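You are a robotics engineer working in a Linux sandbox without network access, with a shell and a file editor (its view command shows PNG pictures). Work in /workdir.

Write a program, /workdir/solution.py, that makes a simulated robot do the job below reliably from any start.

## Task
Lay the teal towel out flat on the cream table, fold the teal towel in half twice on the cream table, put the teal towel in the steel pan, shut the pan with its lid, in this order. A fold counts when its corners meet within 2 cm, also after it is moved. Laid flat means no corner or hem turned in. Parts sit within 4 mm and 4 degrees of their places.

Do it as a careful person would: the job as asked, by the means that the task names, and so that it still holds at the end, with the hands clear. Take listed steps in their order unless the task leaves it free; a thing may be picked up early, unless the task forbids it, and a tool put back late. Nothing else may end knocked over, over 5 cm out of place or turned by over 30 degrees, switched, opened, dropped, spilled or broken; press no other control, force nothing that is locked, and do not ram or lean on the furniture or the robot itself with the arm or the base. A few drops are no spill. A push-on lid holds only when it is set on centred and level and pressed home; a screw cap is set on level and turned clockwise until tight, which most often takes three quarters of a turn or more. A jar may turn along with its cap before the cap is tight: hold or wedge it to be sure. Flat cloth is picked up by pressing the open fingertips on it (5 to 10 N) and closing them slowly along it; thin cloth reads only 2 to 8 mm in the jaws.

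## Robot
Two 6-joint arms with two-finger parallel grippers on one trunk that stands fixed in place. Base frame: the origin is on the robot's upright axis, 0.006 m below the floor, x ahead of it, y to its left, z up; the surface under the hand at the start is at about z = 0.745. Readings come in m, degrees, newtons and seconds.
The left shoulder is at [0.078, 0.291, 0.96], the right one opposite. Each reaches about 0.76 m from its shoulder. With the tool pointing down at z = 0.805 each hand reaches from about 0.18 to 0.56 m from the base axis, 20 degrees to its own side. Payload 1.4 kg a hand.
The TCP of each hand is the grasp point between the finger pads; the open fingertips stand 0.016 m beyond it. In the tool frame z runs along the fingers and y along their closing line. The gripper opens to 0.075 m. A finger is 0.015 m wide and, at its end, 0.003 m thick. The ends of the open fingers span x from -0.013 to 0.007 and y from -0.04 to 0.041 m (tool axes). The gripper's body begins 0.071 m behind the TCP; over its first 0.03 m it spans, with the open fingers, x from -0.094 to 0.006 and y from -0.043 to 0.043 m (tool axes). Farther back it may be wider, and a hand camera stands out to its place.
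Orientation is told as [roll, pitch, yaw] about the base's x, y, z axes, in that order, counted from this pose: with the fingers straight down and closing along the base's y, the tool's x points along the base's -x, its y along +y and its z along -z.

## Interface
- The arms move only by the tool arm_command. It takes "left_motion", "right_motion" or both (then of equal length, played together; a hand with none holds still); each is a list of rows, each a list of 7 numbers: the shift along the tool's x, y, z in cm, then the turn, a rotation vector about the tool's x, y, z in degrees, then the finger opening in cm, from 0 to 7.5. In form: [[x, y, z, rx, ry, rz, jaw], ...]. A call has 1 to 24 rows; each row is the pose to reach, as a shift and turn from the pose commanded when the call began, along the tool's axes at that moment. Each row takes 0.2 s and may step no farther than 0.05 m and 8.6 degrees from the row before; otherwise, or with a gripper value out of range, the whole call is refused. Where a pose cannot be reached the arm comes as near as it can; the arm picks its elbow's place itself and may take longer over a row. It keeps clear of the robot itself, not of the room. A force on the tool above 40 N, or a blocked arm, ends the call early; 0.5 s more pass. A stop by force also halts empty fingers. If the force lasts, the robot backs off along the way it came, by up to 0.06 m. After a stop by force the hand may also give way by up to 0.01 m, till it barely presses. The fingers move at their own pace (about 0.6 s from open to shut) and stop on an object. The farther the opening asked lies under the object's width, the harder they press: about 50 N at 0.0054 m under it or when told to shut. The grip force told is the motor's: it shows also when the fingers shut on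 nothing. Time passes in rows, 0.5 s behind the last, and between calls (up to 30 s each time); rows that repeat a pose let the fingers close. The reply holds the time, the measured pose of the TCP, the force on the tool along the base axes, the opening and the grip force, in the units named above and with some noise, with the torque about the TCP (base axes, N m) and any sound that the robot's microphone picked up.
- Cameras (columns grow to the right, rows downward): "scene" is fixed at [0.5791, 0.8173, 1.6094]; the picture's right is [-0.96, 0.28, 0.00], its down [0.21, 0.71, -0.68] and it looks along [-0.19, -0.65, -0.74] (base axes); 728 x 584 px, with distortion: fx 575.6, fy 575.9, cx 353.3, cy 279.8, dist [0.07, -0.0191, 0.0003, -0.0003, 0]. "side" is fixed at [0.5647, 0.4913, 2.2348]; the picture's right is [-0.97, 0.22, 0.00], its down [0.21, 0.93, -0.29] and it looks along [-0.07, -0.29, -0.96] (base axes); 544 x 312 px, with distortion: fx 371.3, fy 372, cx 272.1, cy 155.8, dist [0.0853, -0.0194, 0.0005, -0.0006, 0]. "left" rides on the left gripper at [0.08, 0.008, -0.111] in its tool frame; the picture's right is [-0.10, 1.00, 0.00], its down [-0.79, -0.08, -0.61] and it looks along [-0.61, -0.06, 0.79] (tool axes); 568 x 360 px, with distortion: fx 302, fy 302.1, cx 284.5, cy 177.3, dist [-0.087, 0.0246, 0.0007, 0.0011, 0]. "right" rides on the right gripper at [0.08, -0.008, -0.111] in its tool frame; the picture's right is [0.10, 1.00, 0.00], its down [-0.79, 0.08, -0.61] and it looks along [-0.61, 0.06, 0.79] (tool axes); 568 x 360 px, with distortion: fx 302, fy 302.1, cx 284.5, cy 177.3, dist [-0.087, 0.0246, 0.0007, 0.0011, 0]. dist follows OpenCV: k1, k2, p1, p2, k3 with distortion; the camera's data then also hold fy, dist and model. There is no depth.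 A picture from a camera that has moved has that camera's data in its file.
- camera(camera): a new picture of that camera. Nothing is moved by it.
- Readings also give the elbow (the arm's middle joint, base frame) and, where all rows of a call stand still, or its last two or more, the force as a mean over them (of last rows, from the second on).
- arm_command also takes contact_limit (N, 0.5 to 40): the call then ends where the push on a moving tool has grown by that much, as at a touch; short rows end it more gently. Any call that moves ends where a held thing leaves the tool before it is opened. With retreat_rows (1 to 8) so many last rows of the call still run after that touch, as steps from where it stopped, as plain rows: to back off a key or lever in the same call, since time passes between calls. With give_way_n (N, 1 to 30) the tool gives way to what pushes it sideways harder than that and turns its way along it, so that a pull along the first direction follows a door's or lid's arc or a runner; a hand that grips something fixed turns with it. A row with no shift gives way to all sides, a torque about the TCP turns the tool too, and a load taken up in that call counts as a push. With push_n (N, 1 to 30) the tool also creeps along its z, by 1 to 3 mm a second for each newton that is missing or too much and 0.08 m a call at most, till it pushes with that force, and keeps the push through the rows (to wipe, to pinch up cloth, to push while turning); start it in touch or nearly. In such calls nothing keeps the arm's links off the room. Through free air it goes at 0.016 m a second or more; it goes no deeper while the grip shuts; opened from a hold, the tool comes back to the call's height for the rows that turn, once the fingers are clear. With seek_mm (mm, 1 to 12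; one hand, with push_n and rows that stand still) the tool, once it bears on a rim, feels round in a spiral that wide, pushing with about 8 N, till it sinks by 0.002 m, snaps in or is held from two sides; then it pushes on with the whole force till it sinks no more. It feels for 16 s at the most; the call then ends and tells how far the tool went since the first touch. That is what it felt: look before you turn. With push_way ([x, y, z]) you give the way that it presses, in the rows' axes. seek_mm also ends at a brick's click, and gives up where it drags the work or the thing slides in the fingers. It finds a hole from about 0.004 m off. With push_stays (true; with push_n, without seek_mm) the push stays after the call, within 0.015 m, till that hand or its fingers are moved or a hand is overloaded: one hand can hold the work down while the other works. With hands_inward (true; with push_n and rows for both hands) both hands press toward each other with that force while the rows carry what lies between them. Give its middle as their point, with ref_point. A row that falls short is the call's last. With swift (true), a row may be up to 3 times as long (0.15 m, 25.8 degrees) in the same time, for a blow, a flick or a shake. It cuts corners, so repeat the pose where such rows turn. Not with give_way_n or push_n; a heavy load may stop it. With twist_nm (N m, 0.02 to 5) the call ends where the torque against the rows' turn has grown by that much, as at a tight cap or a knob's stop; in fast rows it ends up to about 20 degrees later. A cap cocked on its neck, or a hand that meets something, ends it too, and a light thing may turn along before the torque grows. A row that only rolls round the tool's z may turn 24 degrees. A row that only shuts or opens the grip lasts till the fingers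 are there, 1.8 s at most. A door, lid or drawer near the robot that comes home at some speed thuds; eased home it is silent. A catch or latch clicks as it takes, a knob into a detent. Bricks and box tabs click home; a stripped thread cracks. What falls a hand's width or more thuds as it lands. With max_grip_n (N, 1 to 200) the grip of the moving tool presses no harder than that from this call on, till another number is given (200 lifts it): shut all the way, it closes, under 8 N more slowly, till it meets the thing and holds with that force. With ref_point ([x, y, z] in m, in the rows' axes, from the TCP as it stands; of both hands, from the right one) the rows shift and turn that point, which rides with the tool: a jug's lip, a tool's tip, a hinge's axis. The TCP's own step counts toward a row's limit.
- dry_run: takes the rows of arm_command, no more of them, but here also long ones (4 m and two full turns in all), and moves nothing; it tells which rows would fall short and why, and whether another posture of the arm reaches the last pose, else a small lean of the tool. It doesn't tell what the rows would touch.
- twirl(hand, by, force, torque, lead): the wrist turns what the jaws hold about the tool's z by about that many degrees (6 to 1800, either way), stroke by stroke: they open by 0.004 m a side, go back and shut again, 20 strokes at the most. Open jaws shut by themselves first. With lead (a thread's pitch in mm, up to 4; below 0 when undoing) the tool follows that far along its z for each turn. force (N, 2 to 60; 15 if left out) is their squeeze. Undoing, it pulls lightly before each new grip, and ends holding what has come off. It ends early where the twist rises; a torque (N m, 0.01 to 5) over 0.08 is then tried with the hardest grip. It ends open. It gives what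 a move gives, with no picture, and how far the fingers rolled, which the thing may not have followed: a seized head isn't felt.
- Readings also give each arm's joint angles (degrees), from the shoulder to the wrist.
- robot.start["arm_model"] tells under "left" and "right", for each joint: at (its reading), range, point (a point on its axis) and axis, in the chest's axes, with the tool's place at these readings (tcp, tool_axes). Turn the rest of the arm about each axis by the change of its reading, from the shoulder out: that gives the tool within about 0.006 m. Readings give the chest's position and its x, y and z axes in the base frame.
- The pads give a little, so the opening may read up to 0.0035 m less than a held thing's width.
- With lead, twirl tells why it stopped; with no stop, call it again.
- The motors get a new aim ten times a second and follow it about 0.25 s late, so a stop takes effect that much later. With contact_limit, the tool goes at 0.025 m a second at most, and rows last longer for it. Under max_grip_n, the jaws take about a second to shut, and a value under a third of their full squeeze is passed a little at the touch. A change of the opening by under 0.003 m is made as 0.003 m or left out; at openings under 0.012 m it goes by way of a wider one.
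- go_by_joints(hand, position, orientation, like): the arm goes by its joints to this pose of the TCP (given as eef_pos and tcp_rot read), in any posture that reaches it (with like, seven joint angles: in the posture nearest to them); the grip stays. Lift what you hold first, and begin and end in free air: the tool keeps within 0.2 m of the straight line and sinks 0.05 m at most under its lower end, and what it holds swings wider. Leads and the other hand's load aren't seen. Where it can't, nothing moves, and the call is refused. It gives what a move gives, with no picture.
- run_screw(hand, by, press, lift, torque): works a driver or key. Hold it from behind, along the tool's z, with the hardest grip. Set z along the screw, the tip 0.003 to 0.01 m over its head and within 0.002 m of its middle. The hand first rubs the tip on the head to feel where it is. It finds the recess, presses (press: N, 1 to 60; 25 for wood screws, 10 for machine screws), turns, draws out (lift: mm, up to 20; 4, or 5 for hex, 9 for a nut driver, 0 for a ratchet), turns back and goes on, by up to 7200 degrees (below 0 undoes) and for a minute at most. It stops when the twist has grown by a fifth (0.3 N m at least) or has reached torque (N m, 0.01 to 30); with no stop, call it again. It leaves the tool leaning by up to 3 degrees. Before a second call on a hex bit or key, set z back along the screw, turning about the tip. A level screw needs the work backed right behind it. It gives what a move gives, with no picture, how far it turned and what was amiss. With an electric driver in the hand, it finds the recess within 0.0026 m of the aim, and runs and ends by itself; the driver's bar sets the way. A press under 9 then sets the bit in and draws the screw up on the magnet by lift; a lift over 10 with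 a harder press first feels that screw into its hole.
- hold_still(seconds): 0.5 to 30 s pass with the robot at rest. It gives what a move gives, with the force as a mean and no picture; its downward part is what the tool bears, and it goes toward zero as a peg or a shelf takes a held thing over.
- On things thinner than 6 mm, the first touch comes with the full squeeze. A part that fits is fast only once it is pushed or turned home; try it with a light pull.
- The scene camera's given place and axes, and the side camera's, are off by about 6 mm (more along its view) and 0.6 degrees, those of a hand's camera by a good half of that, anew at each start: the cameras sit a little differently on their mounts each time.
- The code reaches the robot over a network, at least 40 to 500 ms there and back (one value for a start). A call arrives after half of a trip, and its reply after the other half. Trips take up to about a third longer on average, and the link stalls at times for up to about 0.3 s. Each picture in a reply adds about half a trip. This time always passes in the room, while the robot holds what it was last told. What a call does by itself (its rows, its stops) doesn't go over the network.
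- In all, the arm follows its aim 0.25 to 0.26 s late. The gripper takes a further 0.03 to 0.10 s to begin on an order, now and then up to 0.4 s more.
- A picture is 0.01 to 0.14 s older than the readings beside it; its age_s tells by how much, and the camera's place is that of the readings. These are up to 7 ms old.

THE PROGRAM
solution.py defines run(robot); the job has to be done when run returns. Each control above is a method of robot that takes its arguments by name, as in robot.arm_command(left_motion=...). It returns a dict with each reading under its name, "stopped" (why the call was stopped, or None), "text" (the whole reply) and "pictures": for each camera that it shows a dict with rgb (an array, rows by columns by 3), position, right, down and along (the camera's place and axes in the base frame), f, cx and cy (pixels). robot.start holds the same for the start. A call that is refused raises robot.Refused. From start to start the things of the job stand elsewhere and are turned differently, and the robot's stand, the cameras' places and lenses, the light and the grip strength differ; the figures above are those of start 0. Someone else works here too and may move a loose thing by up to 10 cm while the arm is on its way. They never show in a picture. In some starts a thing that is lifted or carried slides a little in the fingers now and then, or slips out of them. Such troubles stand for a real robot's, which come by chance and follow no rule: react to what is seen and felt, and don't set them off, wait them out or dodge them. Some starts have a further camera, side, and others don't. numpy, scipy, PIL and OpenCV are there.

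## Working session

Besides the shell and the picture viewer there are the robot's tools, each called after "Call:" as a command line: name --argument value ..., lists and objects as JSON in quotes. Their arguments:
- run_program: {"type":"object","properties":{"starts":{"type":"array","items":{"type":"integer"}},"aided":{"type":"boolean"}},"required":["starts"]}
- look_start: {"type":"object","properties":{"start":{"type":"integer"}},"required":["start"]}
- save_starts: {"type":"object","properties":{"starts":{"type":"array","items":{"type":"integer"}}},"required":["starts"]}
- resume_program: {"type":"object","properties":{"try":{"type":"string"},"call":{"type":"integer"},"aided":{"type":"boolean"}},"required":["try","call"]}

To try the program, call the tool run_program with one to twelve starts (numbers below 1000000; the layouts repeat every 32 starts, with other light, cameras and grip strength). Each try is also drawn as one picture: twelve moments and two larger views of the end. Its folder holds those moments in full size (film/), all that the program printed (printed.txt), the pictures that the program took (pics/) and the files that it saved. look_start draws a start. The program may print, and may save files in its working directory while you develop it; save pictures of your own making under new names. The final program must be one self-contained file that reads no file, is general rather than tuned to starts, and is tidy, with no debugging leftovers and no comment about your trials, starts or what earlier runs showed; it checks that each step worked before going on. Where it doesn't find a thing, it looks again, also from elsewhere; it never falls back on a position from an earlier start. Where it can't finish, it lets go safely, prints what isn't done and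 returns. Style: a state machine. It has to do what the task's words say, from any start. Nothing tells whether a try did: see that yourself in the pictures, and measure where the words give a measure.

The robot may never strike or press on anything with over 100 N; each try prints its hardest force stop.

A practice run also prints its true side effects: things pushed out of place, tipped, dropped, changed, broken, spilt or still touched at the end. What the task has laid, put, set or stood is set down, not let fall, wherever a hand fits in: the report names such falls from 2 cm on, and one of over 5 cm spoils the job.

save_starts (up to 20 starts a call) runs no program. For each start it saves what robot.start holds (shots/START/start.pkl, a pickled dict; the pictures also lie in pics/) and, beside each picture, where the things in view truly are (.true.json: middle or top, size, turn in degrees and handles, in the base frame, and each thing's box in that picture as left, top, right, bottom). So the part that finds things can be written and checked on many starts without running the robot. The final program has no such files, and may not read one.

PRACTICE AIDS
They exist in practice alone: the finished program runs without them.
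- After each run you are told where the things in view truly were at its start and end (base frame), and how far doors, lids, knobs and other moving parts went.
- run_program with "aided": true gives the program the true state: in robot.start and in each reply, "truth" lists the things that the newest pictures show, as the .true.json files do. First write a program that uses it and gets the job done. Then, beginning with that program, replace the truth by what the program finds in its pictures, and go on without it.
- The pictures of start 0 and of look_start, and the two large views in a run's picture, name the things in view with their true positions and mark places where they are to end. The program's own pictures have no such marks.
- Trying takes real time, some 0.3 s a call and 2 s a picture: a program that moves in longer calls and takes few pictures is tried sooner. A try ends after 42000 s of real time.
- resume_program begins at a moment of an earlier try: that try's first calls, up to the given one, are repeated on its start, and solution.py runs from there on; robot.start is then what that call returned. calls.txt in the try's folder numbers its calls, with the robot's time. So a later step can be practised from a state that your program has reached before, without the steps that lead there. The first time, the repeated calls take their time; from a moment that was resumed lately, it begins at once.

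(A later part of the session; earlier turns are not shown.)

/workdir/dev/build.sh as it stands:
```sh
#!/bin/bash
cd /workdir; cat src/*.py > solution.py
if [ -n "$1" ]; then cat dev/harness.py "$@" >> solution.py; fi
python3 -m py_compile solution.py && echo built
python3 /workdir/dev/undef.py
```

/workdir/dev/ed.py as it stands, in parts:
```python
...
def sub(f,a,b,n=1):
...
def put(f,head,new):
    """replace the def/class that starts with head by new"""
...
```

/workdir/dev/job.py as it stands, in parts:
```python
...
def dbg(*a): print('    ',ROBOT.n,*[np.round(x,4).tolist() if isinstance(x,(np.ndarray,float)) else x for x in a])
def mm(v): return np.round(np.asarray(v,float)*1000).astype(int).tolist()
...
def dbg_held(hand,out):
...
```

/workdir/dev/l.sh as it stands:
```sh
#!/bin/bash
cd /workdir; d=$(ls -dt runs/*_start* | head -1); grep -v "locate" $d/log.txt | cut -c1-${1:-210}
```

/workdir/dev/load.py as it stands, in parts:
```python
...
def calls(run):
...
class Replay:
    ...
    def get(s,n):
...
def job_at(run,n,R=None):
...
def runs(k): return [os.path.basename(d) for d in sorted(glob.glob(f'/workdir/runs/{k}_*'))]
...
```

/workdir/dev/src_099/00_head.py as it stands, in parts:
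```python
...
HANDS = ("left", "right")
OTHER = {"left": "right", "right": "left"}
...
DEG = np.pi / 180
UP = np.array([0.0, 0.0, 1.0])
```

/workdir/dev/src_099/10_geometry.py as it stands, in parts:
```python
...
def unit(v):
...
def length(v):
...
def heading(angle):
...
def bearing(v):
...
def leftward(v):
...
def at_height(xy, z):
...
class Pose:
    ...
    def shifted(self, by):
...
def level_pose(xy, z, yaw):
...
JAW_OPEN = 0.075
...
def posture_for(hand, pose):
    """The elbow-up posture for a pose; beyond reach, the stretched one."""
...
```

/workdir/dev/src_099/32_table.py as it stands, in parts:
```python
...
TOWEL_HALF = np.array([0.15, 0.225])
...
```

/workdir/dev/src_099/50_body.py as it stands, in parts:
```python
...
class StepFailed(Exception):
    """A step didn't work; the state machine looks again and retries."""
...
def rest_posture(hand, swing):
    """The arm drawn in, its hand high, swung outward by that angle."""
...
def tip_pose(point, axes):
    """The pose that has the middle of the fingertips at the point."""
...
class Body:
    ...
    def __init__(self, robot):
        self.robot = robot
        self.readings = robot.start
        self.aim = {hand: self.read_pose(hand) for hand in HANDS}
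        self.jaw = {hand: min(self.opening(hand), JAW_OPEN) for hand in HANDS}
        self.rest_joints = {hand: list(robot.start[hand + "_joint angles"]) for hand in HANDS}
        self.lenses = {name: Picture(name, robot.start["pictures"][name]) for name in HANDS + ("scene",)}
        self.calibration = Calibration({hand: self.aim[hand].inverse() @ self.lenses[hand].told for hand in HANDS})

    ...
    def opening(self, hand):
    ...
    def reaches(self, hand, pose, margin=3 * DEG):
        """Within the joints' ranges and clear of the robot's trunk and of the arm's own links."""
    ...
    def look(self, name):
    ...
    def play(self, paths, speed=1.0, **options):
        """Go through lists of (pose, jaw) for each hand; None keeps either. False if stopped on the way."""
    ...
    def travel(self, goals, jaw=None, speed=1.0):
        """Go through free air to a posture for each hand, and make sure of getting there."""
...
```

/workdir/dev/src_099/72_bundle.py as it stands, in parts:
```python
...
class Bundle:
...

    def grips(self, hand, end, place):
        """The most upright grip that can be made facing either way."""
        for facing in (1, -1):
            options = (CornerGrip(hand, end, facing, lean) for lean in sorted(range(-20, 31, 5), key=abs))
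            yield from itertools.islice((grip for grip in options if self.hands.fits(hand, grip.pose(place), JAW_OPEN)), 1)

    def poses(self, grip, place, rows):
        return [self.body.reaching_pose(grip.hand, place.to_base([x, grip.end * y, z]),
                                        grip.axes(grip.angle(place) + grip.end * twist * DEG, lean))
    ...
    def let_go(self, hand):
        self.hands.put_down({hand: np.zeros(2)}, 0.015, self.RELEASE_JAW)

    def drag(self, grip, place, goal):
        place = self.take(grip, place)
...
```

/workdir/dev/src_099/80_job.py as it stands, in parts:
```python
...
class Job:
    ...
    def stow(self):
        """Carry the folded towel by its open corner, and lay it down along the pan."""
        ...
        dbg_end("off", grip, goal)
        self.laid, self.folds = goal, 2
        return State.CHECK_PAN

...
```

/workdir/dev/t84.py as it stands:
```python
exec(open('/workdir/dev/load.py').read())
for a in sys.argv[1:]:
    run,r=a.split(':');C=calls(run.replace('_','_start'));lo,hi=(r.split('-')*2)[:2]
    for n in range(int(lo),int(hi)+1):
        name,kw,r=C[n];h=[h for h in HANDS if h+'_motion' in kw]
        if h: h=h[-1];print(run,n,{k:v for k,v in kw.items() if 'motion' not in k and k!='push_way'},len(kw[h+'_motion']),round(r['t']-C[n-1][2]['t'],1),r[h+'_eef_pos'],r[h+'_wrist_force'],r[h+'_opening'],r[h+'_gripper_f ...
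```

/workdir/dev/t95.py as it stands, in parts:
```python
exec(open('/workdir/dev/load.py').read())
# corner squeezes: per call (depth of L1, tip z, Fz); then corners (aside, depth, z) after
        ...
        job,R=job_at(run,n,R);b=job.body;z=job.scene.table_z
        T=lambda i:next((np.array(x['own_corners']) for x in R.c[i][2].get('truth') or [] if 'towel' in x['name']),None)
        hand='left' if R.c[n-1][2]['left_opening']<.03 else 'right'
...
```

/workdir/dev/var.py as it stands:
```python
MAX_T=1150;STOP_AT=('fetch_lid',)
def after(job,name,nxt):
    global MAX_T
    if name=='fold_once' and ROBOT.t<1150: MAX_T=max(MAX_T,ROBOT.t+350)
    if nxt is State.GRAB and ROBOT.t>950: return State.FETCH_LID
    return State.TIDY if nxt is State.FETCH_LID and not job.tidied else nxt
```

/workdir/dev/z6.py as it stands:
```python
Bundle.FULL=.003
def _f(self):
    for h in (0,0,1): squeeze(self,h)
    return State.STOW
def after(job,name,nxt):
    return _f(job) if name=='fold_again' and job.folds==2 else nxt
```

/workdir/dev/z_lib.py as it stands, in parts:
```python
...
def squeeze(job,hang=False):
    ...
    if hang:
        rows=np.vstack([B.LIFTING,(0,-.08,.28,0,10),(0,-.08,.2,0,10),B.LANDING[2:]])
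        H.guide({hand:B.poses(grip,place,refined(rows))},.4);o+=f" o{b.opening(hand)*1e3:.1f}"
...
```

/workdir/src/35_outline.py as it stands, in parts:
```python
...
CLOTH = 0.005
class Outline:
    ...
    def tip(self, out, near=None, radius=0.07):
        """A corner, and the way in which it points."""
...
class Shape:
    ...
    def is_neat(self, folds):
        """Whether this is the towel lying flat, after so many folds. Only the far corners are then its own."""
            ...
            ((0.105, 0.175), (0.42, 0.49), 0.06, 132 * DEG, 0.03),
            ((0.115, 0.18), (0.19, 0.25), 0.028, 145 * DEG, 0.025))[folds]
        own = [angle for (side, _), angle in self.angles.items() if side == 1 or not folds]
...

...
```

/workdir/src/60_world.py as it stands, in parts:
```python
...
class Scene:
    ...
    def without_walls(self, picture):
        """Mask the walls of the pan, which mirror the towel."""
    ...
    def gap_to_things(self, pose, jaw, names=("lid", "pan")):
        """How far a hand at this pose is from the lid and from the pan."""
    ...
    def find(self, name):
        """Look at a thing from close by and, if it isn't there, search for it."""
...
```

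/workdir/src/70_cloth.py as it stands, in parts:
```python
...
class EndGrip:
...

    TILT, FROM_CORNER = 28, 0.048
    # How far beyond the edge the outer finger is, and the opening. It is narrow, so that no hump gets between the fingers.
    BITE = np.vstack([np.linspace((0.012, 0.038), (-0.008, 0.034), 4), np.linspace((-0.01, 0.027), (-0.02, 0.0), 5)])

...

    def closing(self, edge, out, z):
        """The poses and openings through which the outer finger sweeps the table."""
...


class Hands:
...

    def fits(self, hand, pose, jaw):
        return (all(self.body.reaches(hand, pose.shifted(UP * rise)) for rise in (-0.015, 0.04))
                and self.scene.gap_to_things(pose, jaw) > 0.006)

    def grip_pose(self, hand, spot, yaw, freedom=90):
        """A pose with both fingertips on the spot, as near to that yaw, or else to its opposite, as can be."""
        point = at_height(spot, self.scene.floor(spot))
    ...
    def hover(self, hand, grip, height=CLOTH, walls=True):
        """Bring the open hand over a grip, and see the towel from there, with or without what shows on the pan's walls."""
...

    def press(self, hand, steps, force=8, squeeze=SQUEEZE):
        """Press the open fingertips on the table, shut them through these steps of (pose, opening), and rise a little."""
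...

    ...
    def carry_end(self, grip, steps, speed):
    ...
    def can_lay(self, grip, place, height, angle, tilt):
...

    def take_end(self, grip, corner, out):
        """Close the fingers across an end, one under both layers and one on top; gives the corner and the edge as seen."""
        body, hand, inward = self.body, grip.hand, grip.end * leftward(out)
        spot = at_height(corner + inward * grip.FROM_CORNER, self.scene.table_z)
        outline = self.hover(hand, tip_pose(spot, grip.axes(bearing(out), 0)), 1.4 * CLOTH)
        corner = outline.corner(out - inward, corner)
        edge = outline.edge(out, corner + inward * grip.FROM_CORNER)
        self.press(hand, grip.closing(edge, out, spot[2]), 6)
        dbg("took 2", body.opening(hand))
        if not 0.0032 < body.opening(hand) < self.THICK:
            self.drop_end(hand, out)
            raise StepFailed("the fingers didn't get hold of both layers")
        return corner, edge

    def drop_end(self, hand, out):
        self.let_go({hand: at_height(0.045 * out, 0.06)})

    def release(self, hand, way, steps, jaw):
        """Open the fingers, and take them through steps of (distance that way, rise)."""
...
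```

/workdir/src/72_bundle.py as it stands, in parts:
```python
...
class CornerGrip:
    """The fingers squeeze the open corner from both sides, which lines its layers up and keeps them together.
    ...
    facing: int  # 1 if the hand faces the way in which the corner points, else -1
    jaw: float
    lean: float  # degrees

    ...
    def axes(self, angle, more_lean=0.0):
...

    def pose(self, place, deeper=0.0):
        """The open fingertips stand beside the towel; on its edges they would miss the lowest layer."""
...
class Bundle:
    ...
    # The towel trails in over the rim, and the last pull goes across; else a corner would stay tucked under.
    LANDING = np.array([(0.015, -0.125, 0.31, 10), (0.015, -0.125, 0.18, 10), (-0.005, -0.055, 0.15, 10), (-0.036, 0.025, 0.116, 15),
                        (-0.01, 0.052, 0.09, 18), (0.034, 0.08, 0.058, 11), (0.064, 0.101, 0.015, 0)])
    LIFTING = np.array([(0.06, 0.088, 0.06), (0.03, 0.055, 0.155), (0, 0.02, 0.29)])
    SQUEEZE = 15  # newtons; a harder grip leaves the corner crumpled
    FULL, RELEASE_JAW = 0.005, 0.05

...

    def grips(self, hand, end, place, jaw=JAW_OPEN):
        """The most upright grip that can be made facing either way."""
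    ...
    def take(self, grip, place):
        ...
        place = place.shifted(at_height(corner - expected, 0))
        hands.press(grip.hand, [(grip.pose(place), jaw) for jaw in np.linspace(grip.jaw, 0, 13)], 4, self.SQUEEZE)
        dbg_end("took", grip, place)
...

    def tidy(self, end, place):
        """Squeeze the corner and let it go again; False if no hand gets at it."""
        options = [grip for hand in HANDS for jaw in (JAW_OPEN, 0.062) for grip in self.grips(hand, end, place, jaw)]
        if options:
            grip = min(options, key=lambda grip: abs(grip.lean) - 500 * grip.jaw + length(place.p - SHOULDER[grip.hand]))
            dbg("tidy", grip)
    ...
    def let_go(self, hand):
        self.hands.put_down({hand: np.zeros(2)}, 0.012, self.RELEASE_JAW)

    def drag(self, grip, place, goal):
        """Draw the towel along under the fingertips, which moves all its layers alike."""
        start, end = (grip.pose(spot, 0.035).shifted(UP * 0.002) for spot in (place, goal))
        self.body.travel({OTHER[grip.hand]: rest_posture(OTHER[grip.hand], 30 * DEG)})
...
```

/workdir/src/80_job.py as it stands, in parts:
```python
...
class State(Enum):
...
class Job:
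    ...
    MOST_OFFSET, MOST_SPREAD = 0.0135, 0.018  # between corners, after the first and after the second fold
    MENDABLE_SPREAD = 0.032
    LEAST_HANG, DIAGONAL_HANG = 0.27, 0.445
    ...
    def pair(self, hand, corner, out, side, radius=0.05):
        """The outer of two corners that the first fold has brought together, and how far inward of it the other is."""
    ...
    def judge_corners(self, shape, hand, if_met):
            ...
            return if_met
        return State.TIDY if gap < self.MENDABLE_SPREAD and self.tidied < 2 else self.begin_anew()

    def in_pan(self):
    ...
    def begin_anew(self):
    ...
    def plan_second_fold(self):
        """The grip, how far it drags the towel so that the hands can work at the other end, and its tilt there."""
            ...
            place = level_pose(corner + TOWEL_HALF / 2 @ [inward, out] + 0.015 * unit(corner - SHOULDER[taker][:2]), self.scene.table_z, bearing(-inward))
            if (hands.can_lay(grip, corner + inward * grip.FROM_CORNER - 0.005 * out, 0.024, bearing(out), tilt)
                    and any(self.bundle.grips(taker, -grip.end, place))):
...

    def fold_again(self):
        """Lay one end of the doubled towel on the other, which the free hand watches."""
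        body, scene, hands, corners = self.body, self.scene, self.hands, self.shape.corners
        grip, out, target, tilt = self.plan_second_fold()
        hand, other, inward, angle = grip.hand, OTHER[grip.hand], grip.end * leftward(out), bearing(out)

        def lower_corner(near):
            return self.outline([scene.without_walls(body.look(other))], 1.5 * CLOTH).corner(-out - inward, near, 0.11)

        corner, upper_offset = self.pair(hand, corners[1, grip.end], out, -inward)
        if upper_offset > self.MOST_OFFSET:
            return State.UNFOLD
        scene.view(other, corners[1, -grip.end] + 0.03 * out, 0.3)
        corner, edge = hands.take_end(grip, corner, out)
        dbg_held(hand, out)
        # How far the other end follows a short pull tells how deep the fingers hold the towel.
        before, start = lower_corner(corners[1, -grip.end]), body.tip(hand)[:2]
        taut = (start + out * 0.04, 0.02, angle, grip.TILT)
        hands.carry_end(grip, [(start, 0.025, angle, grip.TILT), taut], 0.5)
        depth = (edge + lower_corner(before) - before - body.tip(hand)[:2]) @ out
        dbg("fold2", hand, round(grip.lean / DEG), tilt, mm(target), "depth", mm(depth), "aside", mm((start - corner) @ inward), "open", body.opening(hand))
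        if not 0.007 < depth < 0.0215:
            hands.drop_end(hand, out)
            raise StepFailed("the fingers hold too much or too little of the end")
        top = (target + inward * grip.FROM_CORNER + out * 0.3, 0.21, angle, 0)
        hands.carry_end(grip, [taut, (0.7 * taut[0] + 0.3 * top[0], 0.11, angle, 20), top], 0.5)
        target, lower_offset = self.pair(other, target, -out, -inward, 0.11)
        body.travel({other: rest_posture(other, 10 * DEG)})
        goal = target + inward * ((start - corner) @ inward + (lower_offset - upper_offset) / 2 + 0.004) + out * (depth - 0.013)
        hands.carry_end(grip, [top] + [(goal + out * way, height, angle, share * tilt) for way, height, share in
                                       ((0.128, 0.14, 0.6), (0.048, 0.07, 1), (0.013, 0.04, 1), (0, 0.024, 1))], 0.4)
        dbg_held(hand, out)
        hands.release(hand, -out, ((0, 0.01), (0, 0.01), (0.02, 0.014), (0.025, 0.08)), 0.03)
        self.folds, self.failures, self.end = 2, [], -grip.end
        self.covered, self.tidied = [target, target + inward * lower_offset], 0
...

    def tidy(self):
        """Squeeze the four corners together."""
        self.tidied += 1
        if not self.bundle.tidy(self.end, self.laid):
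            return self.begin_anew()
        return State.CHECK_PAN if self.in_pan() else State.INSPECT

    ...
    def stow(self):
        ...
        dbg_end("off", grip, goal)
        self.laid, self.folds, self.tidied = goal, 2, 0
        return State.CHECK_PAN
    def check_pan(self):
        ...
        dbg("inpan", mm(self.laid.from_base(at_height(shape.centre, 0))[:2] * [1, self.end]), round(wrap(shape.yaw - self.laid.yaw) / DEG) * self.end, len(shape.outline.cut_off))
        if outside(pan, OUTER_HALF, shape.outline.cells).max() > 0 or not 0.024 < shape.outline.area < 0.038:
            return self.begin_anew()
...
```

```bash
cd /workdir && cp -r src dev/src_110 && cat dev/ed.py && grep -n "sink(" src/*.py && sed -n 272,299p src/80_job.py && grep -B3 -A6 "FAILED.*travel" runs/110_start{39,61}/log.txt | cut -c15-230
```

```text
import glob
def F(k): return glob.glob(f'/workdir/src/{k}_*.py')[0] if isinstance(k,int) or k=='00' else '/workdir/'+k
def sub(f,a,b,n=1):
    f=F(f);s=open(f).read();assert a in s,(f,a);open(f,'w').write(s.replace(a,b,n))
def put(f,head,new):
    """replace the def/class that starts with head by new"""
    f=F(f);L=open(f).read().split('\n');k=[i for i,l in enumerate(L) if l.lstrip().startswith(head)];assert len(k)==1,(head,k);i=k[0];ind=len(L[i])-len(L[i].lstrip());j=i+1
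    while j<len(L) and (not L[j].strip() or len(L[j])-len(L[j].lstrip())>ind): j+=1
    while not L[j-1].strip(): j-=1
    open(f,'w').write('\n'.join(L[:i]+new.strip('\n').split('\n')+L[j:]) if new else '\n'.join(L[:i-1]+L[j:]))
def add(f,new): open(F(f),'a').write(new)
src/50_body.py:179:    def sink(self, hand, pose, jaw, heights=(0.03, 0.018, 0.008, 0.0), **options):
src/70_cloth.py:72:        body.sink(hand, grip, jaw, (0.025, 0.016, 0.008, 0.0))
src/75_lid.py:121:        body.sink(hand, grip, 0.065, (0.045, 0.025, 0.01, 0.0))
src/75_lid.py:227:        self.body.sink(hand, place @ self.held.inverse(), None, self.LIP_HEIGHT + np.array([0.012, 0.004, -0.004]))
src/75_lid.py:257:        body.sink(hand, grip, jaw, (0.04, 0.02, 0.008, -0.004))
        return State.TAKE_TAIL

    def stretch(self):
        """Pull the towel taut between the hands: the span tells whether they hold opposite corners."""
        self.hands.carry(self.both((-0.06, 0.28, 0.3), (-0.11, 0.3, 0.36)), yaws=self.pointing(110))
        span = self.hands.tighten(0.55)
        dbg("span", span)
        if span > 0.465:
            return State.TAKE_FLAP
        if self.tails < 5:
            return State.HAND_OVER
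        raise StepFailed("the hands don't get hold of opposite corners")

    def take_flap(self):
        """Lay the towel down along its diagonal, and move one hand to the corner of the half that lies on top."""
        body, site = self.body, self.site
        span = length(body.tip("left") - body.tip("right"))
        self.hands.carry(self.both((-0.13, 0.25, span), (-0.03, 0.18, span), (0.14, 0.04, span)))
        pictures = [body.look(name) for name in HANDS + ("scene",)]
        outline, ends = self.outline(pictures, CLOTH), {hand: body.tip(hand)[:2] for hand in HANDS}
        along = unit(ends["left"] - ends["right"])
        outs = {hand: unit(leftward(along) + SIDE[hand] * 0.25 * along) for hand in HANDS}
        tips = {hand: sum(ends.values()) / 2 + 0.185 * leftward(along) + SIDE[hand] * 0.097 * along for hand in HANDS}
        for hand in HANDS:
            with suppress(StepFailed):
                corner = outline.corner(outs[hand], tips[hand], 0.08)
                if np.all(length(outline.cut_off - corner) > 0.012):
                    tips[hand] = corner
39/log.txt-323 t558 INSPECT 
39/log.txt-     329 shape [505, -4] yaw 0 area 0.131 size [300, 450] w [284, 296] l [438, 446] ang [96, 140, 93, 95] rag 12 | open 1.0 [[358, -230, 5], [373, 199, 2], [651, 224, 5], [656, -224, 2]]
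39/log.txt-329 t570 TAKE_HEM 
39/log.txt:   FAILED at 354 travel:1057 < go_to:1066 < hover:1379 < pinch_tip:1503 < pinch_hem:2129 < take_hem:2309
39/log.txt-TAKE_HEM: an arm was held up on its way
39/log.txt-354 t612 RECOVER [4.1]
39/log.txt-364 t642 CLEAR_SITE 
39/log.txt-     366 site [420, 0] 0 lid gap 37
39/log.txt-366 t643 INSPECT 
39/log.txt-     372 shape [385, -16] yaw -9 area 0.041 size [167, 348] w [97, 133] l [267, 348] ang [77, 158, 154, 100] rag 35 | open 0.34 [[429, -201, 5], [441, 102, 2], [440, 152, 2], [370, -19, 1]]

61/log.txt-     495 shape [425, 147] yaw 9 area 0.121 size [315, 444] w [285, 292] l [377, 441] ang [104, 103, 111, 95] rag 35 | open 0.93 [[516, 384, 2], [598, -53, 2], [301, -74, 4], [237, 298, 2]]
61/log.txt-495 t868 TAKE_HEM 
61/log.txt-   STOP 526 row 1 (right hand): the arm was blocked
61/log.txt:   FAILED at 526 travel:1063 < go_to:1066 < hover:1379 < pinch_tip:1503 < pinch_hem:2129 < take_hem:2309
61/log.txt-TAKE_HEM: a hand didn't reach its place
61/log.txt-526 t922 RECOVER [4.5]
61/log.txt-537 t951 CLEAR_SITE 
61/log.txt-   STOP 538 row 4 (right hand): the arm was blocked
61/log.txt:   FAILED at 538 travel:1057 < clear_view:1114 < overview:1308 < clear_site:2158
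61/log.txt-CLEAR_SITE: an arm was held up on its way
61/log.txt-538 t953 RECOVER 
61/log.txt-547 t968 CLEAR_SITE 
61/log.txt-     549 locate scene False 0.39 moved 0 lid err [1, 8, 1] 0.3
61/log.txt-     551 locate left True 0.92 moved 0 lid err [1, 7, 1] 0.3
61/log.txt-     551 site [440, 150] 5 lid gap 75
```

```bash
cd /workdir && python dev/t84.py 110_39:342-354 110_61:518-526 110_61:535-540 2>&1 | cut -c1-200; python dev/show.py 4 330 110_61:515-526 110_39:345-354 110_61:548-551
```

```text
110_39 342 {} 12 3.1 [0.5758, -0.173, 0.8355] [-7.8, -2.7, 0.1] 0.0746 0.0 
Traceback (most recent call last):
  File "/workdir/dev/t84.py", line 6, in <module>
    if h: h=h[-1];print(run,n,{k:v for k,v in kw.items() if 'motion' not in k and k!='push_way'},len(kw[h+'_motion']),round(r['t']-C[n-1][2]['t'],1),r[h+'_eef_pos'],r[h+'_wrist_force'],r[h+'_opening']
                                                                                                                                   ~~~~~~~~~^^^^^
KeyError: 't'
```

View /workdir/dev/t.png

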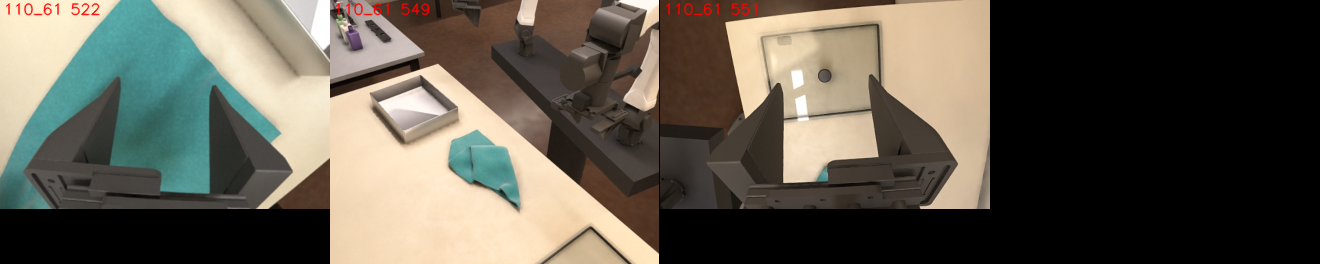

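```bash
cd /workdir && cat > dev/t84.py <<'E'
exec(open('/workdir/dev/load.py').read())
for a in sys.argv[1:]:
    run,rng=a.split(':');C=calls(run.replace('_','_start'));lo,hi=map(int,rng.split('-'));print(run)
    for n in range(lo,hi+1):
        name,kw,r=C[n];h=[k[:-7] for k in kw if 'motion' in k] or [kw.get('hand')]
        if h[-1]:
            h=h[-1];t=r['text'];print(n,name[:3],h[0],*[k for k in kw if 'motion' not in k and k!='push_way'][:1],len(kw.get(h+'_motion',[])),np.round(1e3*np.array(r[h+'_eef_pos'])).astype(int),np.round(r[h+'_wrist_force']).astype(int),np.round(r[h+'_joint angles']).astype(int),round(1e3*r[h+'_opening'],1),(t[:t.find('t: ')].replace('\n',' ')[:170] if r['stopped'] or 'reach' in t else ''))
E
python dev/t84.py 110_39:344-354 110_61:520-527 110_61:533-540 2>&1 | cut -c1-260
```

```text
110_39
344 arm r 24 [ 628 -179  800] [ 8  3 -1] [  23   69    0   47   52  117 -114] 45.2 
345 arm r 1 [ 628 -179  788] [-2  0  1] [  23   70    0   48   51  117 -115] 45.2 
346 arm r 1 [ 626 -178  778] [1 0 1] [  23   71    0   48   49  117 -115] 45.2 
347 arm r 1 [ 626 -179  771] [0 0 1] [  23   72    0   49   48  117 -115] 45.2 
348 arm r 1 [ 626 -178  763] [1 1 1] [  23   72    0   50   47  117 -115] 45.2 
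349 arm r push_n 4 [ 628 -179  761] [-4 -1  3] [  23   73    0   50   46  118 -115] 45.4 
350 arm r push_n 8 [ 651 -178  758] [-8 -2 13] [  24   78    0   45   41  123 -115] 0.0 
351 arm r 3 [ 651 -188  760] [-4  2 15] [  23   90    0   18   62  124 -116] 0.0 
352 arm r 4 [ 645 -184  753] [ 4  3 18] [  23   84    0   30   56  121 -118] 0.0 
353 arm r 4 [ 630 -190  752] [ 9  6 24] [  22   80    0   38   56  120 -118] 0.0 
354 arm r 4 [ 601 -213  763] [ 6 -1 16] [  20   84    0   23   77  113 -113] 75.0 
110_61
520 arm r 4 [552  18 816] [-3 -5 -1] [ 45  91   0   0  77 120 -94] 74.9 
521 arm r 1 [524  26 845] [-3 -3  0] [ 47  88   0   0  84 120 -91] 74.9 
523 arm r 20 [485  20 870] [-3 -4 -2] [ 42  80   0   0  89 117  51] 74.9 
524 arm r 3 [562  52 851] [0 1 2] [ 38  84   0   1  65 112  41] 74.9 
525 arm r 1 [575  56 835] [-2 -1  0] [ 38  86   0   1  61 113  41] 74.9 
526 arm r 1 [574  56 836] [-2 -2 -2] [ 38  86   0   1  61 113  41] 74.9 
527 arm r 4 [574  55 834] [0 0 0] [ 38  86   0   2  61 113  41] 50.6 
110_61
533 arm l 24 [ 450  107 1124] [ 2 -2  1] [ 32  23   0  48  81  90 -70] 4.5 
534 arm l 24 [430 278 776] [-5  0  2] [ 10  37   0 104  42  89 -92] 4.2 
535 arm l 5 [425 280 815] [ 0  0 -1] [  9  32   0 102  50  89 -92] 50.2 
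536 arm l 3 [424 279 898] [ 0  0 -2] [ 10  25   0  92  67  89 -92] 50.2 
537 arm l 21 [ 268  345 1018] [2 2 2] [-13  -5   0 100  82  89   2] 74.9 
538 arm r 14 [ 570 -171  975] [1 0 0] [15 66  0  2 88 99 24] 74.6 
539 arm l 3 [ 269  345 1018] [0 1 0] [-13  -5   0 100  82  89   2] 49.9 
540 arm l 3 [ 269  345 1019] [-2  0 -1] [-13  -2   0  98  85  89   2] 49.9 
```

```bash
cd /workdir && python dev/t84.py 110_61:513-519 | cut -c1-200; grep -n -A3 "^POSTURE_LOW" src/10_geometry.py; grep -n -A4 "^def slack" src/10_geometry.py; python - <<'E'
exec(open('/workdir/dev/load.py').read())
# all presses: elbow angle at the start, creep of the tip during the closing
o=[]
for run in runs('110')+runs('099'):
    C=calls(run)
    for n in range(2,len(C)-2):
        if 'push_n' in C[n][1] and 'push_n' in C[n-1][1] and 'push_n' not in C[n-2][1] and C[n][1]['push_n']==14:
            h='left' if 'left_motion' in C[n][1] else 'right';J=lambda i:C[i][2][h+'_joint angles'][3];P=lambda i:np.array(C[i][2][h+'_eef_pos'])
            o.append((J(n-2),min(J(n),J(n+1)),1e3*length((P(n)-P(n-2))[:2]),1e3*C[n+1][2][h+'_opening']))
o=np.array(o)
for lo,hi in ((0,50),(50,55),(55,60),(60,70),(70,85),(85,100),(100,180)):
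    k=o[(o[:,0]>=lo)&(o[:,0]<hi)];print(lo,len(k),'min elbow',k[:,1].min().round(),'creep',k[:,2].mean().round(1),k[:,2].max().round(),'empty',(k[:,3]<2.2).sum())
E
```

```text
110_61
513 arm r 1 [561  -7 774] [5 4 0] [ 42  76   0  40  53 119 -99] 44.2 
514 arm r 1 [562  -9 766] [-3 -2  2] [ 42  77   0  40  52 119 -99] 44.2 
515 arm r push_n 4 [567  -8 765] [-2  0  4] [ 42  79   0  38  52 120 -99] 44.2 
516 arm r push_n 8 [593  10 761] [-4  0 12] [ 42  95   0  11  56 125 -99] 0.0 
517 arm r 3 [602   7 737] [-4 -7  4] [  41  103    0    0   55  123 -100] 0.0 
518 arm r 3 [594  14 771] [-3 -5 -1] [ 42  98   0   0  62 121 -98] 0.0 
519 arm r 1 [594  14 771] [-4 -4 -1] [ 42  98   0   0  62 121 -98] 0.0 
120:POSTURE_LOW = np.array([-140, -60, 33, -88, -80, -118]) * DEG
121-POSTURE_HIGH = np.array([140, 110, 168, 88, 80, 118]) * DEG
122-# Balls (x, y, z, radius) that fill the hand, in the tool's axes.
123-HAND_BALLS = np.array([
174:def slack(posture):
175-    """Angle left to the nearest end of a joint."""
176-    return min(np.min(posture - POSTURE_LOW), np.min(POSTURE_HIGH - posture))
177-
178-
0 51 min elbow -0.0 creep 18.0 51.0 empty 13
50 13 min elbow 39.0 creep 8.4 45.0 empty 0
55 9 min elbow 47.0 creep 8.3 17.0 empty 1
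60 47 min elbow 54.0 creep 5.7 19.0 empty 6
70 91 min elbow 66.0 creep 4.2 16.0 empty 5
85 110 min elbow 82.0 creep 5.6 20.0 empty 4
100 187 min elbow 97.0 creep 5.2 22.0 empty 20
```

```bash
cd /workdir
python - <<'E'
exec(open('dev/ed.py').read())
put(50,'def sink','''
    def sink(self, hand, pose, jaw, heights, run_up=None):
        """Come down to a pose step by step, each step making up for what the last one missed sideways.

        With a run-up, the hand comes down that far beside the pose and slides the rest of the way.
        """
        offset, shifts = np.zeros(3), [UP * height for height in heights]
        if run_up is not None:
            shifts = [shift + run_up for shift in shifts] + [shifts[-1] + share * run_up for share in (0.5, 0.0)]
        for index, shift in enumerate(shifts):
            if not self.play({hand: [(pose.shifted(offset + shift), jaw)]}, 0.25 if index else 0.7):
                raise StepFailed("a hand was held up on its way down")
            offset = np.clip(offset + 0.8 * at_height(pose.p + shift - self.pose(hand).p, 0.0), -0.012, 0.012)
''')
put(70,'def fits','''
    def fits(self, hand, pose, jaw):
        """Whether the hand can press on the table there; a nearly straight arm would skid."""
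        return (all(self.body.reaches(hand, pose.shifted(UP * rise)) for rise in (-0.015, 0.04))
                and posture_for(hand, pose)[2] > 50 * DEG and self.scene.gap_to_things(pose, jaw) > 0.006)
''')
sub(70,"def press(self, hand, steps, force=8, squeeze=SQUEEZE):","def press(self, hand, steps, force=8, squeeze=SQUEEZE, run_up=None):")
sub(70,"(0.025, 0.016, 0.008, 0.0))","(0.025, 0.016, 0.007, -0.002), run_up)")
sub(70,"    TILT, FROM_CORNER = 28, 0.048\n","    TILT, FROM_CORNER = 28, 0.048\n    HELD_FROM_CORNER = 0.043\n")
sub(70,'''    def closing(self, edge, out, z):''','''    def letting_go(self, corner, out):
        """Where the fingertips have to open for the held corners to come down on that one, at the other end."""
        return corner + self.end * leftward(out) * self.HELD_FROM_CORNER + out * (0.012 - 0.06 * self.lean)

    def closing(self, edge, out, z):''')
put(70,'def take_end','''
    def take_end(self, grip, corner, out):
        """Close the fingers across an end, one under both layers and one on top."""
        hand, inward = grip.hand, grip.end * leftward(out)
        spot = at_height(corner + inward * grip.FROM_CORNER, self.scene.table_z)
        outline = self.hover(hand, tip_pose(spot, grip.axes(bearing(out), 0)), 1.4 * CLOTH)
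        edge = outline.edge(out, outline.corner(out - inward, corner) + inward * grip.FROM_CORNER)
        self.press(hand, grip.closing(edge, out, spot[2]), 6)
        dbg("took 2", self.body.opening(hand))
        if not 0.0032 < self.body.opening(hand) < self.THICK:
            self.let_go({hand: at_height(0.045 * out, 0.06)})
            raise StepFailed("the fingers didn't get hold of both layers")
''')
put(70,'def drop_end','')
put(80,'def fold_again','''
    def fold_again(self):
        """Lay one end of the doubled towel on the other."""
        body, scene, hands, corners = self.body, self.scene, self.hands, self.shape.corners
        grip, out, target, tilt = self.plan_second_fold()
        hand, other, inward, angle = grip.hand, OTHER[grip.hand], grip.end * leftward(out), bearing(out)
        corner, upper_offset = self.pair(hand, corners[1, grip.end], out, -inward)
        if upper_offset > self.MOST_OFFSET:
            return State.UNFOLD
        hands.take_end(grip, corner, out)
        dbg_held(hand, out)
        start, top = body.tip(hand)[:2], target + inward * grip.FROM_CORNER + out * 0.3
        hands.carry_end(grip, [(start, 0.025, angle, grip.TILT), (start + out * 0.04, 0.02, angle, grip.TILT),
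                               (0.7 * start + 0.3 * top + out * 0.03, 0.11, angle, 20), (top, 0.21, angle, 0)], 0.5)
        target, lower_offset = self.pair(other, target, -out, -inward, 0.11)
        body.travel({other: rest_posture(other, 10 * DEG)})

        def descent(*steps):
            goal = grip.letting_go(target + inward * (lower_offset - upper_offset) / 2, out)
            return [(goal + out * way, height, angle, share * tilt) for way, height, share in steps]

        hands.carry_end(grip, [(top, 0.21, angle, 0), *descent((0.128, 0.14, 0.6), (0.055, 0.075, 1))], 0.4)
        # The last of the way goes by this hand's own camera, which errs as its fingers do.
        before = target
        target = self.outline([scene.without_walls(body.look(hand))], 1.6 * CLOTH).corner(-out - inward, target, 0.03)
        dbg("fold2", hand, round(grip.lean / DEG), tilt, mm(target), "shift", mm([(target - before) @ -out, (target - before) @ -inward]), "open", body.opening(hand))
        hands.carry_end(grip, descent((0.048, 0.07, 1), (0.013, 0.04, 1), (0, 0.024, 1)), 0.4)
        dbg_held(hand, out)
        hands.release(hand, -out, ((0, 0.01), (0, 0.01), (0.02, 0.014), (0.025, 0.08)), 0.03)
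        self.folds, self.failures, self.end = 2, [], -grip.end
        self.covered, self.tidied = [before, before + inward * lower_offset], 0
        self.laid = level_pose(target + TOWEL_HALF / 2 @ [inward, out], scene.table_z, bearing(-inward))
        return State.INSPECT
''')
sub(80,"hands.can_lay(grip, corner + inward * grip.FROM_CORNER - 0.005 * out, 0.024, bearing(out), tilt)","hands.can_lay(grip, corner + inward * grip.FROM_CORNER - 0.005 * out, 0.024, bearing(out), tilt)")
put(80,'def tidy','''
    def tidy(self):
        """Squeeze the four corners together."""
        self.tidied += 1
        return State.INSPECT if self.bundle.tidy(self.end, self.laid) else self.begin_anew()
''')
sub(80,"if gap < self.MENDABLE_SPREAD and self.tidied < 2 else","if gap < self.MENDABLE_SPREAD and self.tidied < 2 and not self.in_pan() else")
sub(80,"MENDABLE_SPREAD = 0.032","MENDABLE_SPREAD = 0.026")
sub(80,"or not 0.024 < shape.outline.area < 0.038:","or not shape.is_neat(2):")
sub(80,"self.laid, self.folds, self.tidied = goal, 2, 0","self.laid, self.folds = goal, 2")
sub(35,"((0.115, 0.18), (0.19, 0.25), 0.028, 145 * DEG, 0.025)","((0.124, 0.167), (0.19, 0.243), 0.028, 140 * DEG, 0.0175)")
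# corner grip
put(72,'def pose(self, place, deeper','''
    def pose(self, place, depth=0.034):
        return tip_pose(self.corner(place) - at_height(depth * heading(self.angle(place)), 0), self.axes(self.angle(place)))
''')
sub(72,"    jaw: float\n","")
put(72,'def grips','''
    def grips(self, hand, end, place):
        """The most upright grip that can be made facing either way."""
        for facing in (1, -1):
            options = (CornerGrip(hand, end, facing, lean) for lean in sorted(range(-15, 31, 5), key=abs))
            yield from itertools.islice((grip for grip in options if all(
                self.hands.fits(hand, grip.pose(place, depth), JAW_OPEN) for depth in self.DEPTHS)), 1)
''')
sub(72,'''    LANDING = np.array([(0.015, -0.125, 0.31, 10), (0.015, -0.125, 0.18, 10), (-0.005, -0.055, 0.15, 10), (-0.036, 0.025, 0.116, 15),
                        (-0.01, 0.052, 0.09, 18), (0.034, 0.08, 0.058, 11), (0.064, 0.101, 0.015, 0)])
    LIFTING = np.array([(0.06, 0.088, 0.06), (0.03, 0.055, 0.155), (0, 0.02, 0.29)])
''','''    LANDING = np.array([(0.015, -0.13, 0.3, 10), (0.015, -0.13, 0.17, 10), (-0.005, -0.06, 0.142, 10), (-0.04, 0.02, 0.11, 15),
                        (-0.014, 0.047, 0.085, 18), (0.03, 0.075, 0.055, 11), (0.06, 0.097, 0.015, 0)])
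    LIFTING = np.array([(0.052, 0.08, 0.06), (0.025, 0.05, 0.15), (0, 0.02, 0.28)])
    # The open fingers come down beside the corner and slide in against its edges; on top of them they would miss the lowest layer.
    DEPTHS = 0.017, 0.036
''')
sub(72,"FULL, RELEASE_JAW = 0.005, 0.05","FULL, RELEASE_JAW = 0.009, 0.06")
sub(72,"hands.press(grip.hand, [(grip.pose(place), jaw) for jaw in np.linspace(grip.jaw, 0, 13)], 4, self.SQUEEZE)","""beside, against = (grip.pose(place, depth) for depth in self.DEPTHS)
        hands.press(grip.hand, [(against, jaw) for jaw in np.linspace(JAW_OPEN, 0, 13)], 4, self.SQUEEZE, beside.p - against.p)""")
sub(72,"for hand in HANDS for jaw in (JAW_OPEN, 0.062) for grip in self.grips(hand, end, place, jaw)]","for hand in HANDS for grip in self.grips(hand, end, place)]")
sub(72,"abs(grip.lean) - 500 * grip.jaw + length","abs(grip.lean) + length")
sub(72,"0.012, self.RELEASE_JAW)\n\n    def drag","0.015, self.RELEASE_JAW)\n\n    def drag")
sub(72,"grip.pose(spot, 0.035)","grip.pose(spot, 0.053)")
s=open('dev/z_lib.py').read()
s=s.replace("rows=np.vstack([B.LIFTING,(0,-.08,.28,0,10),(0,-.08,.2,0,10),B.LANDING[2:]])","rows=np.vstack([np.c_[B.LIFTING,[0,0,0]],(0,-.08,.28,10),(0,-.08,.2,10),B.LANDING[2:]])")
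open('dev/z_lib.py','w').write(s)
E
grep -n -A8 "^def refined" src/10_geometry.py; sed -i 's/for h in (0,0,1)/for h in (1,1)/' dev/z6.py; echo "MAX_T=9000" > dev/var.py; dev/snap.sh 099_34 285;  dev/build.sh dev/var.py dev/snap.py dev/job.py dev/z_lib.py dev/z6.py
```

```text
93:def refined(points, count=3):
94-    """A line through these points, in finer steps and without its first point."""
95-    return np.vstack([np.linspace(a, b, count + 1)[1:] for a, b in zip(points, points[1:])])
96-
97-
98-def border(centre, angle, half):
99-    """Points all round a rectangle."""
100-    return refined(rectangle(centre, angle, half)[[0, 1, 2, 3, 0]], 10)
101-
built
undefined set() set() unused {'VARIANT', 'trial', 'bite', 'scoop'}
```

```bash
cd /workdir && python - <<'E'
exec(open('dev/ed.py').read())
sub(80,'''        before = target
        target = self.outline([scene.without_walls(body.look(hand))], 1.6 * CLOTH).corner(-out - inward, target, 0.03)
''','''        before = target
        with suppress(StepFailed):
            seen = self.outline([scene.without_walls(body.look(hand))], 1.6 * CLOTH).corner(-out - inward, target, 0.035)
            target = seen if length(seen - target) < 0.018 else target
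''')
E
dev/build.sh dev/var.py dev/snap.py dev/job.py dev/z_lib.py dev/z6.py
```

```text
built
undefined set() set() unused {'trial', 'bite', 'scoop', 'VARIANT'}
```

Call:
resume_program --try "099_start34" --call 285 --aided true

```text
start 34: the program ran to its end; ended at 617 s after 71 calls; force stops 0; side effects: none; picture: runs/111_start34/film.png
truly, at the start (base frame, m): teal towel middle [0.397, 0.07, 0.76], its own corners [[0.495, 0.107, 0.743], [0.384, -0.011, 0.741], [0.442, 0.024, 0.789], [0.316, 0.199, 0.741]], 26% lying open; cream table top [0.478, 0.038, 0.738], turned -87.0 degrees; steel pan top [0.319, -0.289, 0.742], turned -176.0 degrees; steel pan middle [0.319, -0.289, 0.768], turned -176.0 degrees; clear pan lid middle [0.394, 0.478, 0.758], turned 11.0 degrees
truly, at the end (base frame, m): teal towel middle [0.393, 0.256, 0.756], its own corners [[0.456, 0.153, 0.757], [0.465, 0.155, 0.748], [0.477, 0.167, 0.741], [0.473, 0.169, 0.778]], 24% lying open; cream table top [0.478, 0.038, 0.738], turned -87.0 degrees; steel pan top [0.319, -0.289, 0.742], turned -176.0 degrees; steel pan middle [0.319, -0.289, 0.768], turned -176.0 degrees; clear pan lid middle [0.344, 0.524, 0.758], turned 94.0 degrees
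```

```bash
cd /workdir; dev/l.sh | sed 's/, /,/g; s/  */ /g' | cut -c1-260; python dev/t95.py 9 111
```

```text
1 t494 FOLD_AGAIN 
 7 pair 7 1 [[3,-4],[-8,-1]]
 18 took 2 0.004
 18 held2 o4.0 [[46,-13,0],[38,-4,10]]
 21 pair 4 None [[-1,0],[2,-2]]
 24 fold2 left 0 -40 [460,162] shift [-6,-2] open 0.0035
 25 held2 o3.5 [[48,2,8],[41,2,13]]
 43 took o11.8 GAP 12 [[7,1,20],[0,4,36],[-5,2,39],[-3,-7,56]]
~49 l G18 -5,3,1 0,2,7 -6,-2,15 11,-3,19 | o11.8 G12 6,24,-1 -1,21,15 -4,17,18 4,12,35 o9.7 | G31 17,0,2 0,4,10 -14,-3,12 -3,-1,43
 65 took o8.5 GAP 9 [[4,-1,24],[-3,0,36],[4,3,38],[-4,-2,69]]
~71 l G31 17,0,2 0,4,10 -14,-3,12 -3,-1,43 | o8.5 G9 2,14,2 0,17,16 -3,10,14 -2,8,47 o8.3 | G25 11,2,1 -6,2,8 -14,-3,17 9,-2,38
71 stop at stow
real 257 cpu 2
34   43 l+1 l0 o11.8 0,4F2 2,5F2 15,5F2 15,4P6 17,2P12 | -19,24 -16,26 -19,23 9,22 mv-9,-9,-7,-6 | 6,24,-1 -1,21,15 -4,17,18 4,12,35
34   65 l+1 l0 o 8.5 0,1F0 3,0F0 12,0F1 12,-1P4 13,-2P13 | 18,16 2,19 -13,12 -1,14 mv0,0,0,0 | 2,14,2 0,17,16 -3,10,14 -2,8,47
```

```bash
cd /workdir && python dev/show.py 3 440 111_34:22-71
```

```text
(no output)
```

View /workdir/dev/t.png

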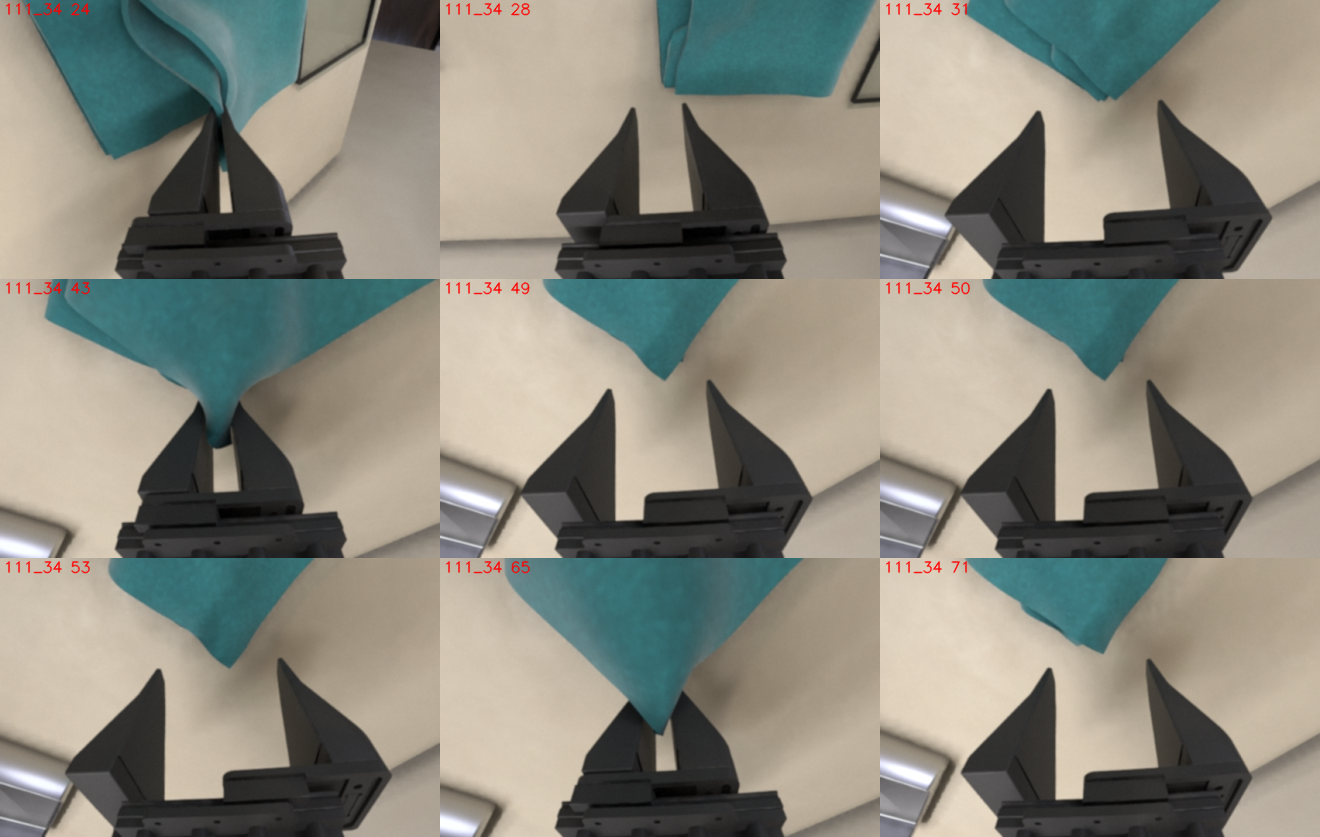

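```bash
cd /workdir && cat > dev/t96.py <<'E'
exec(open('/workdir/dev/load.py').read())
# per call: tip z, force, opening, corners (aside, depth, z over table) from the fingertips, layers as at the first call
M=lambda v:','.join(map(str,np.round(np.asarray(v)*1000).astype(int)))
for a in sys.argv[1:]:
    run,rng=a.split(':');run=run.replace('_','_start');lo,hi=map(int,rng.split('-'));job,R=job_at(run,hi);b=job.body;z=job.scene.table_z;k=None
    for i in range(lo,hi+1):
        h=[x[:-7] for x in R.c[i][1] if 'motion' in x];C=next((np.array(x['own_corners']) for x in R.c[i][2].get('truth') or [] if 'towel' in x['name']),None)
        if not h or C is None: continue
        hand=h[-1];b.readings=R.c[i][2];p=b.pose(hand);t=b.tip(hand)
        if k is None: k=np.argsort(C[:,2]);T=[x for x in R.c[i][2]['truth'] if 'towel' in x['name']][0];sg=np.sign((C.mean(0)-T['centre'])@p.axes[:,0])
        o=unit(p.axes[:,0]*[1,1,0])*sg;ax=np.c_[np.r_[leftward(o[:2]),0],o,UP]
        print(i,len(R.c[i][1][hand+'_motion']),M(t-UP*z),f"F{b.readings[hand+'_wrist_force'][2]:.0f} o{b.opening(hand)*1e3:.1f} r{p.axes[2,1]/DEG:.0f} |",*[M(v) for v in (C[k]-at_height(t,z))@ax])
E
python dev/t96.py 111_34:32-48
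```

```text
32 2 442,189,45 F0 o75.0 r1 | -13,38,1 -8,37,7 -14,34,15 4,32,19
33 1 452,180,26 F1 o75.0 r0 | -12,25,1 -8,24,7 -14,21,15 4,19,19
34 1 454,177,18 F0 o75.0 r0 | -11,21,1 -6,20,7 -13,17,15 5,15,19
35 1 456,176,9 F1 o75.0 r0 | -11,18,1 -6,19,7 -13,15,15 5,13,20
36 1 456,176,4 F2 o75.0 r0 | -12,19,1 -7,19,7 -14,15,16 3,12,20
37 1 455,178,5 F2 o75.0 r1 | -13,21,1 -9,21,7 -14,17,16 3,14,20
38 2 445,186,5 F2 o75.0 r1 | -19,24,1 -16,25,7 -19,23,15 9,22,21
39 4 445,187,4 F6 o75.0 r1 | -19,24,1 -16,26,7 -19,23,15 9,22,21
40 12 435,179,2 F12 o13.0 r-1 | 5,26,5 -5,21,19 -7,17,22 2,12,39
41 3 432,181,9 F-1 o11.8 r-1 | 6,24,9 -1,21,25 -4,16,28 4,12,45
42 1 434,182,21 F0 o11.8 r0 | 6,24,20 -1,21,36 -4,17,39 4,12,56
44 24 387,353,271 F-1 o10.0 r6 | 0,24,274 -7,20,288 -10,15,290 -6,10,308
45 24 406,213,66 F-1 o10.0 r0 | 4,24,67 -1,21,82 -3,17,85 3,11,102
46 5 448,185,18 F1 o9.7 r0 | 4,23,19 0,20,35 -3,16,37 3,11,54
47 9 452,182,1 F1 o60.7 r0 | 31,17,1 10,19,5 -8,15,10 3,16,42
48 4 450,183,92 F-2 o60.7 r0 | 22,19,2 6,22,10 -9,16,12 2,17,43
```

```bash
cd /workdir && ls -tr dev | grep -v "^t[0-9]*.py" | tr '\n' ' '; grep -il "diag" dev/*.py dev/src_*/*.py | tr '\n' ' '; for r in 024 025 026 027 029 030 031 032 033 034 035 086; do ls runs | grep "^$r" | head -1; done | tr '\n' ' '; ls runs/034_start16
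```

```text
ov0.png ov1.png overview.py ov2.png kin.py base0.py mont.py ik0.py err1.py obs1.pkl obs8.pkl obs18.pkl obs22.pkl err2.py exp_cal.py exp_a.py state.sh state.py show.py last.sh exp_lib.py exp_c.py exp_d.py exp_lib2.py src_v0 snap.sh ed.py log.sh load.py t2.png harness.py src_v1 undef.py build.sh src_v2 src_v3 st.sh x.sh exp_e.py exp_b.py exp_b2.py exp_p.py y.sh exp_t.py exp_u.py exp_v.py exp_b3.py p.sh exp_w.py corners.pkl f1.pkl exp_f.py y2.sh snap_11.py exp_g.py exp_h.py jobs.pkl src_072 exp_b4.py exp_s.py exp_l.py src_076 src_079 e1.py x_lib.py q.sh x1.py y1.py y2.py y3.py y_lib.py tally.py src_082 l.sh y4.py brief.py corners2.pkl rows.pkl tables.pkl src_098 f2.sh z1.py z2.py z3.py z4.py z5.py src_099 job.py src_110 z_lib.py z6.py var.py snap.py t.png dev/base0.py dev/exp_a.py dev/y2.py dev/y3.py dev/y_lib.py dev/src_072/10_geometry.py dev/src_072/40_calibration.py dev/src_072/80_job.py dev/src_076/10_geometry.py dev/src_076/40_calibration.py dev/src_076/80_job.py dev/src_079/10_geometry.py dev/src_079/40_calibration.py dev/src_079/80_job.py dev/src_082/10_geometry.py dev/src_082/40_calibration.py dev/src_082/80_job.py dev/src_098/10_geometry.py dev/src_098/40_calibration.py dev/src_098/72_bundle.py dev/src_098/80_job.py dev/src_099/10_geometry.py dev/src_099/40_calibration.py dev/src_099/72_bundle.py dev/src_099/80_job.py dev/src_110/10_geometry.py dev/src_110/40_calibration.py dev/src_110/72_bundle.py dev/src_110/80_job.py dev/src_v0/10_geometry.py dev/src_v0/40_calibration.py dev/src_v1/10_geometry.py dev/src_v1/40_calibration.py dev/src_v1/80_job.py dev/src_v2/10_geometry.py dev/src_v2/40_calibration.py dev/src_v2/80_job.py dev/src_v3/10_geometry.py dev/src_v3/40_calibration.py dev/src_v3/80_job.py 024_start16 025_start16 026_start16 027_start16 029_start16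 030_start16 031_start16 032_start16 033_start16 034_start16 035_start0 086_start8 calls.pkl
calls.txt
film
film.png
log.txt
pics
printed.txt
solution.py
```

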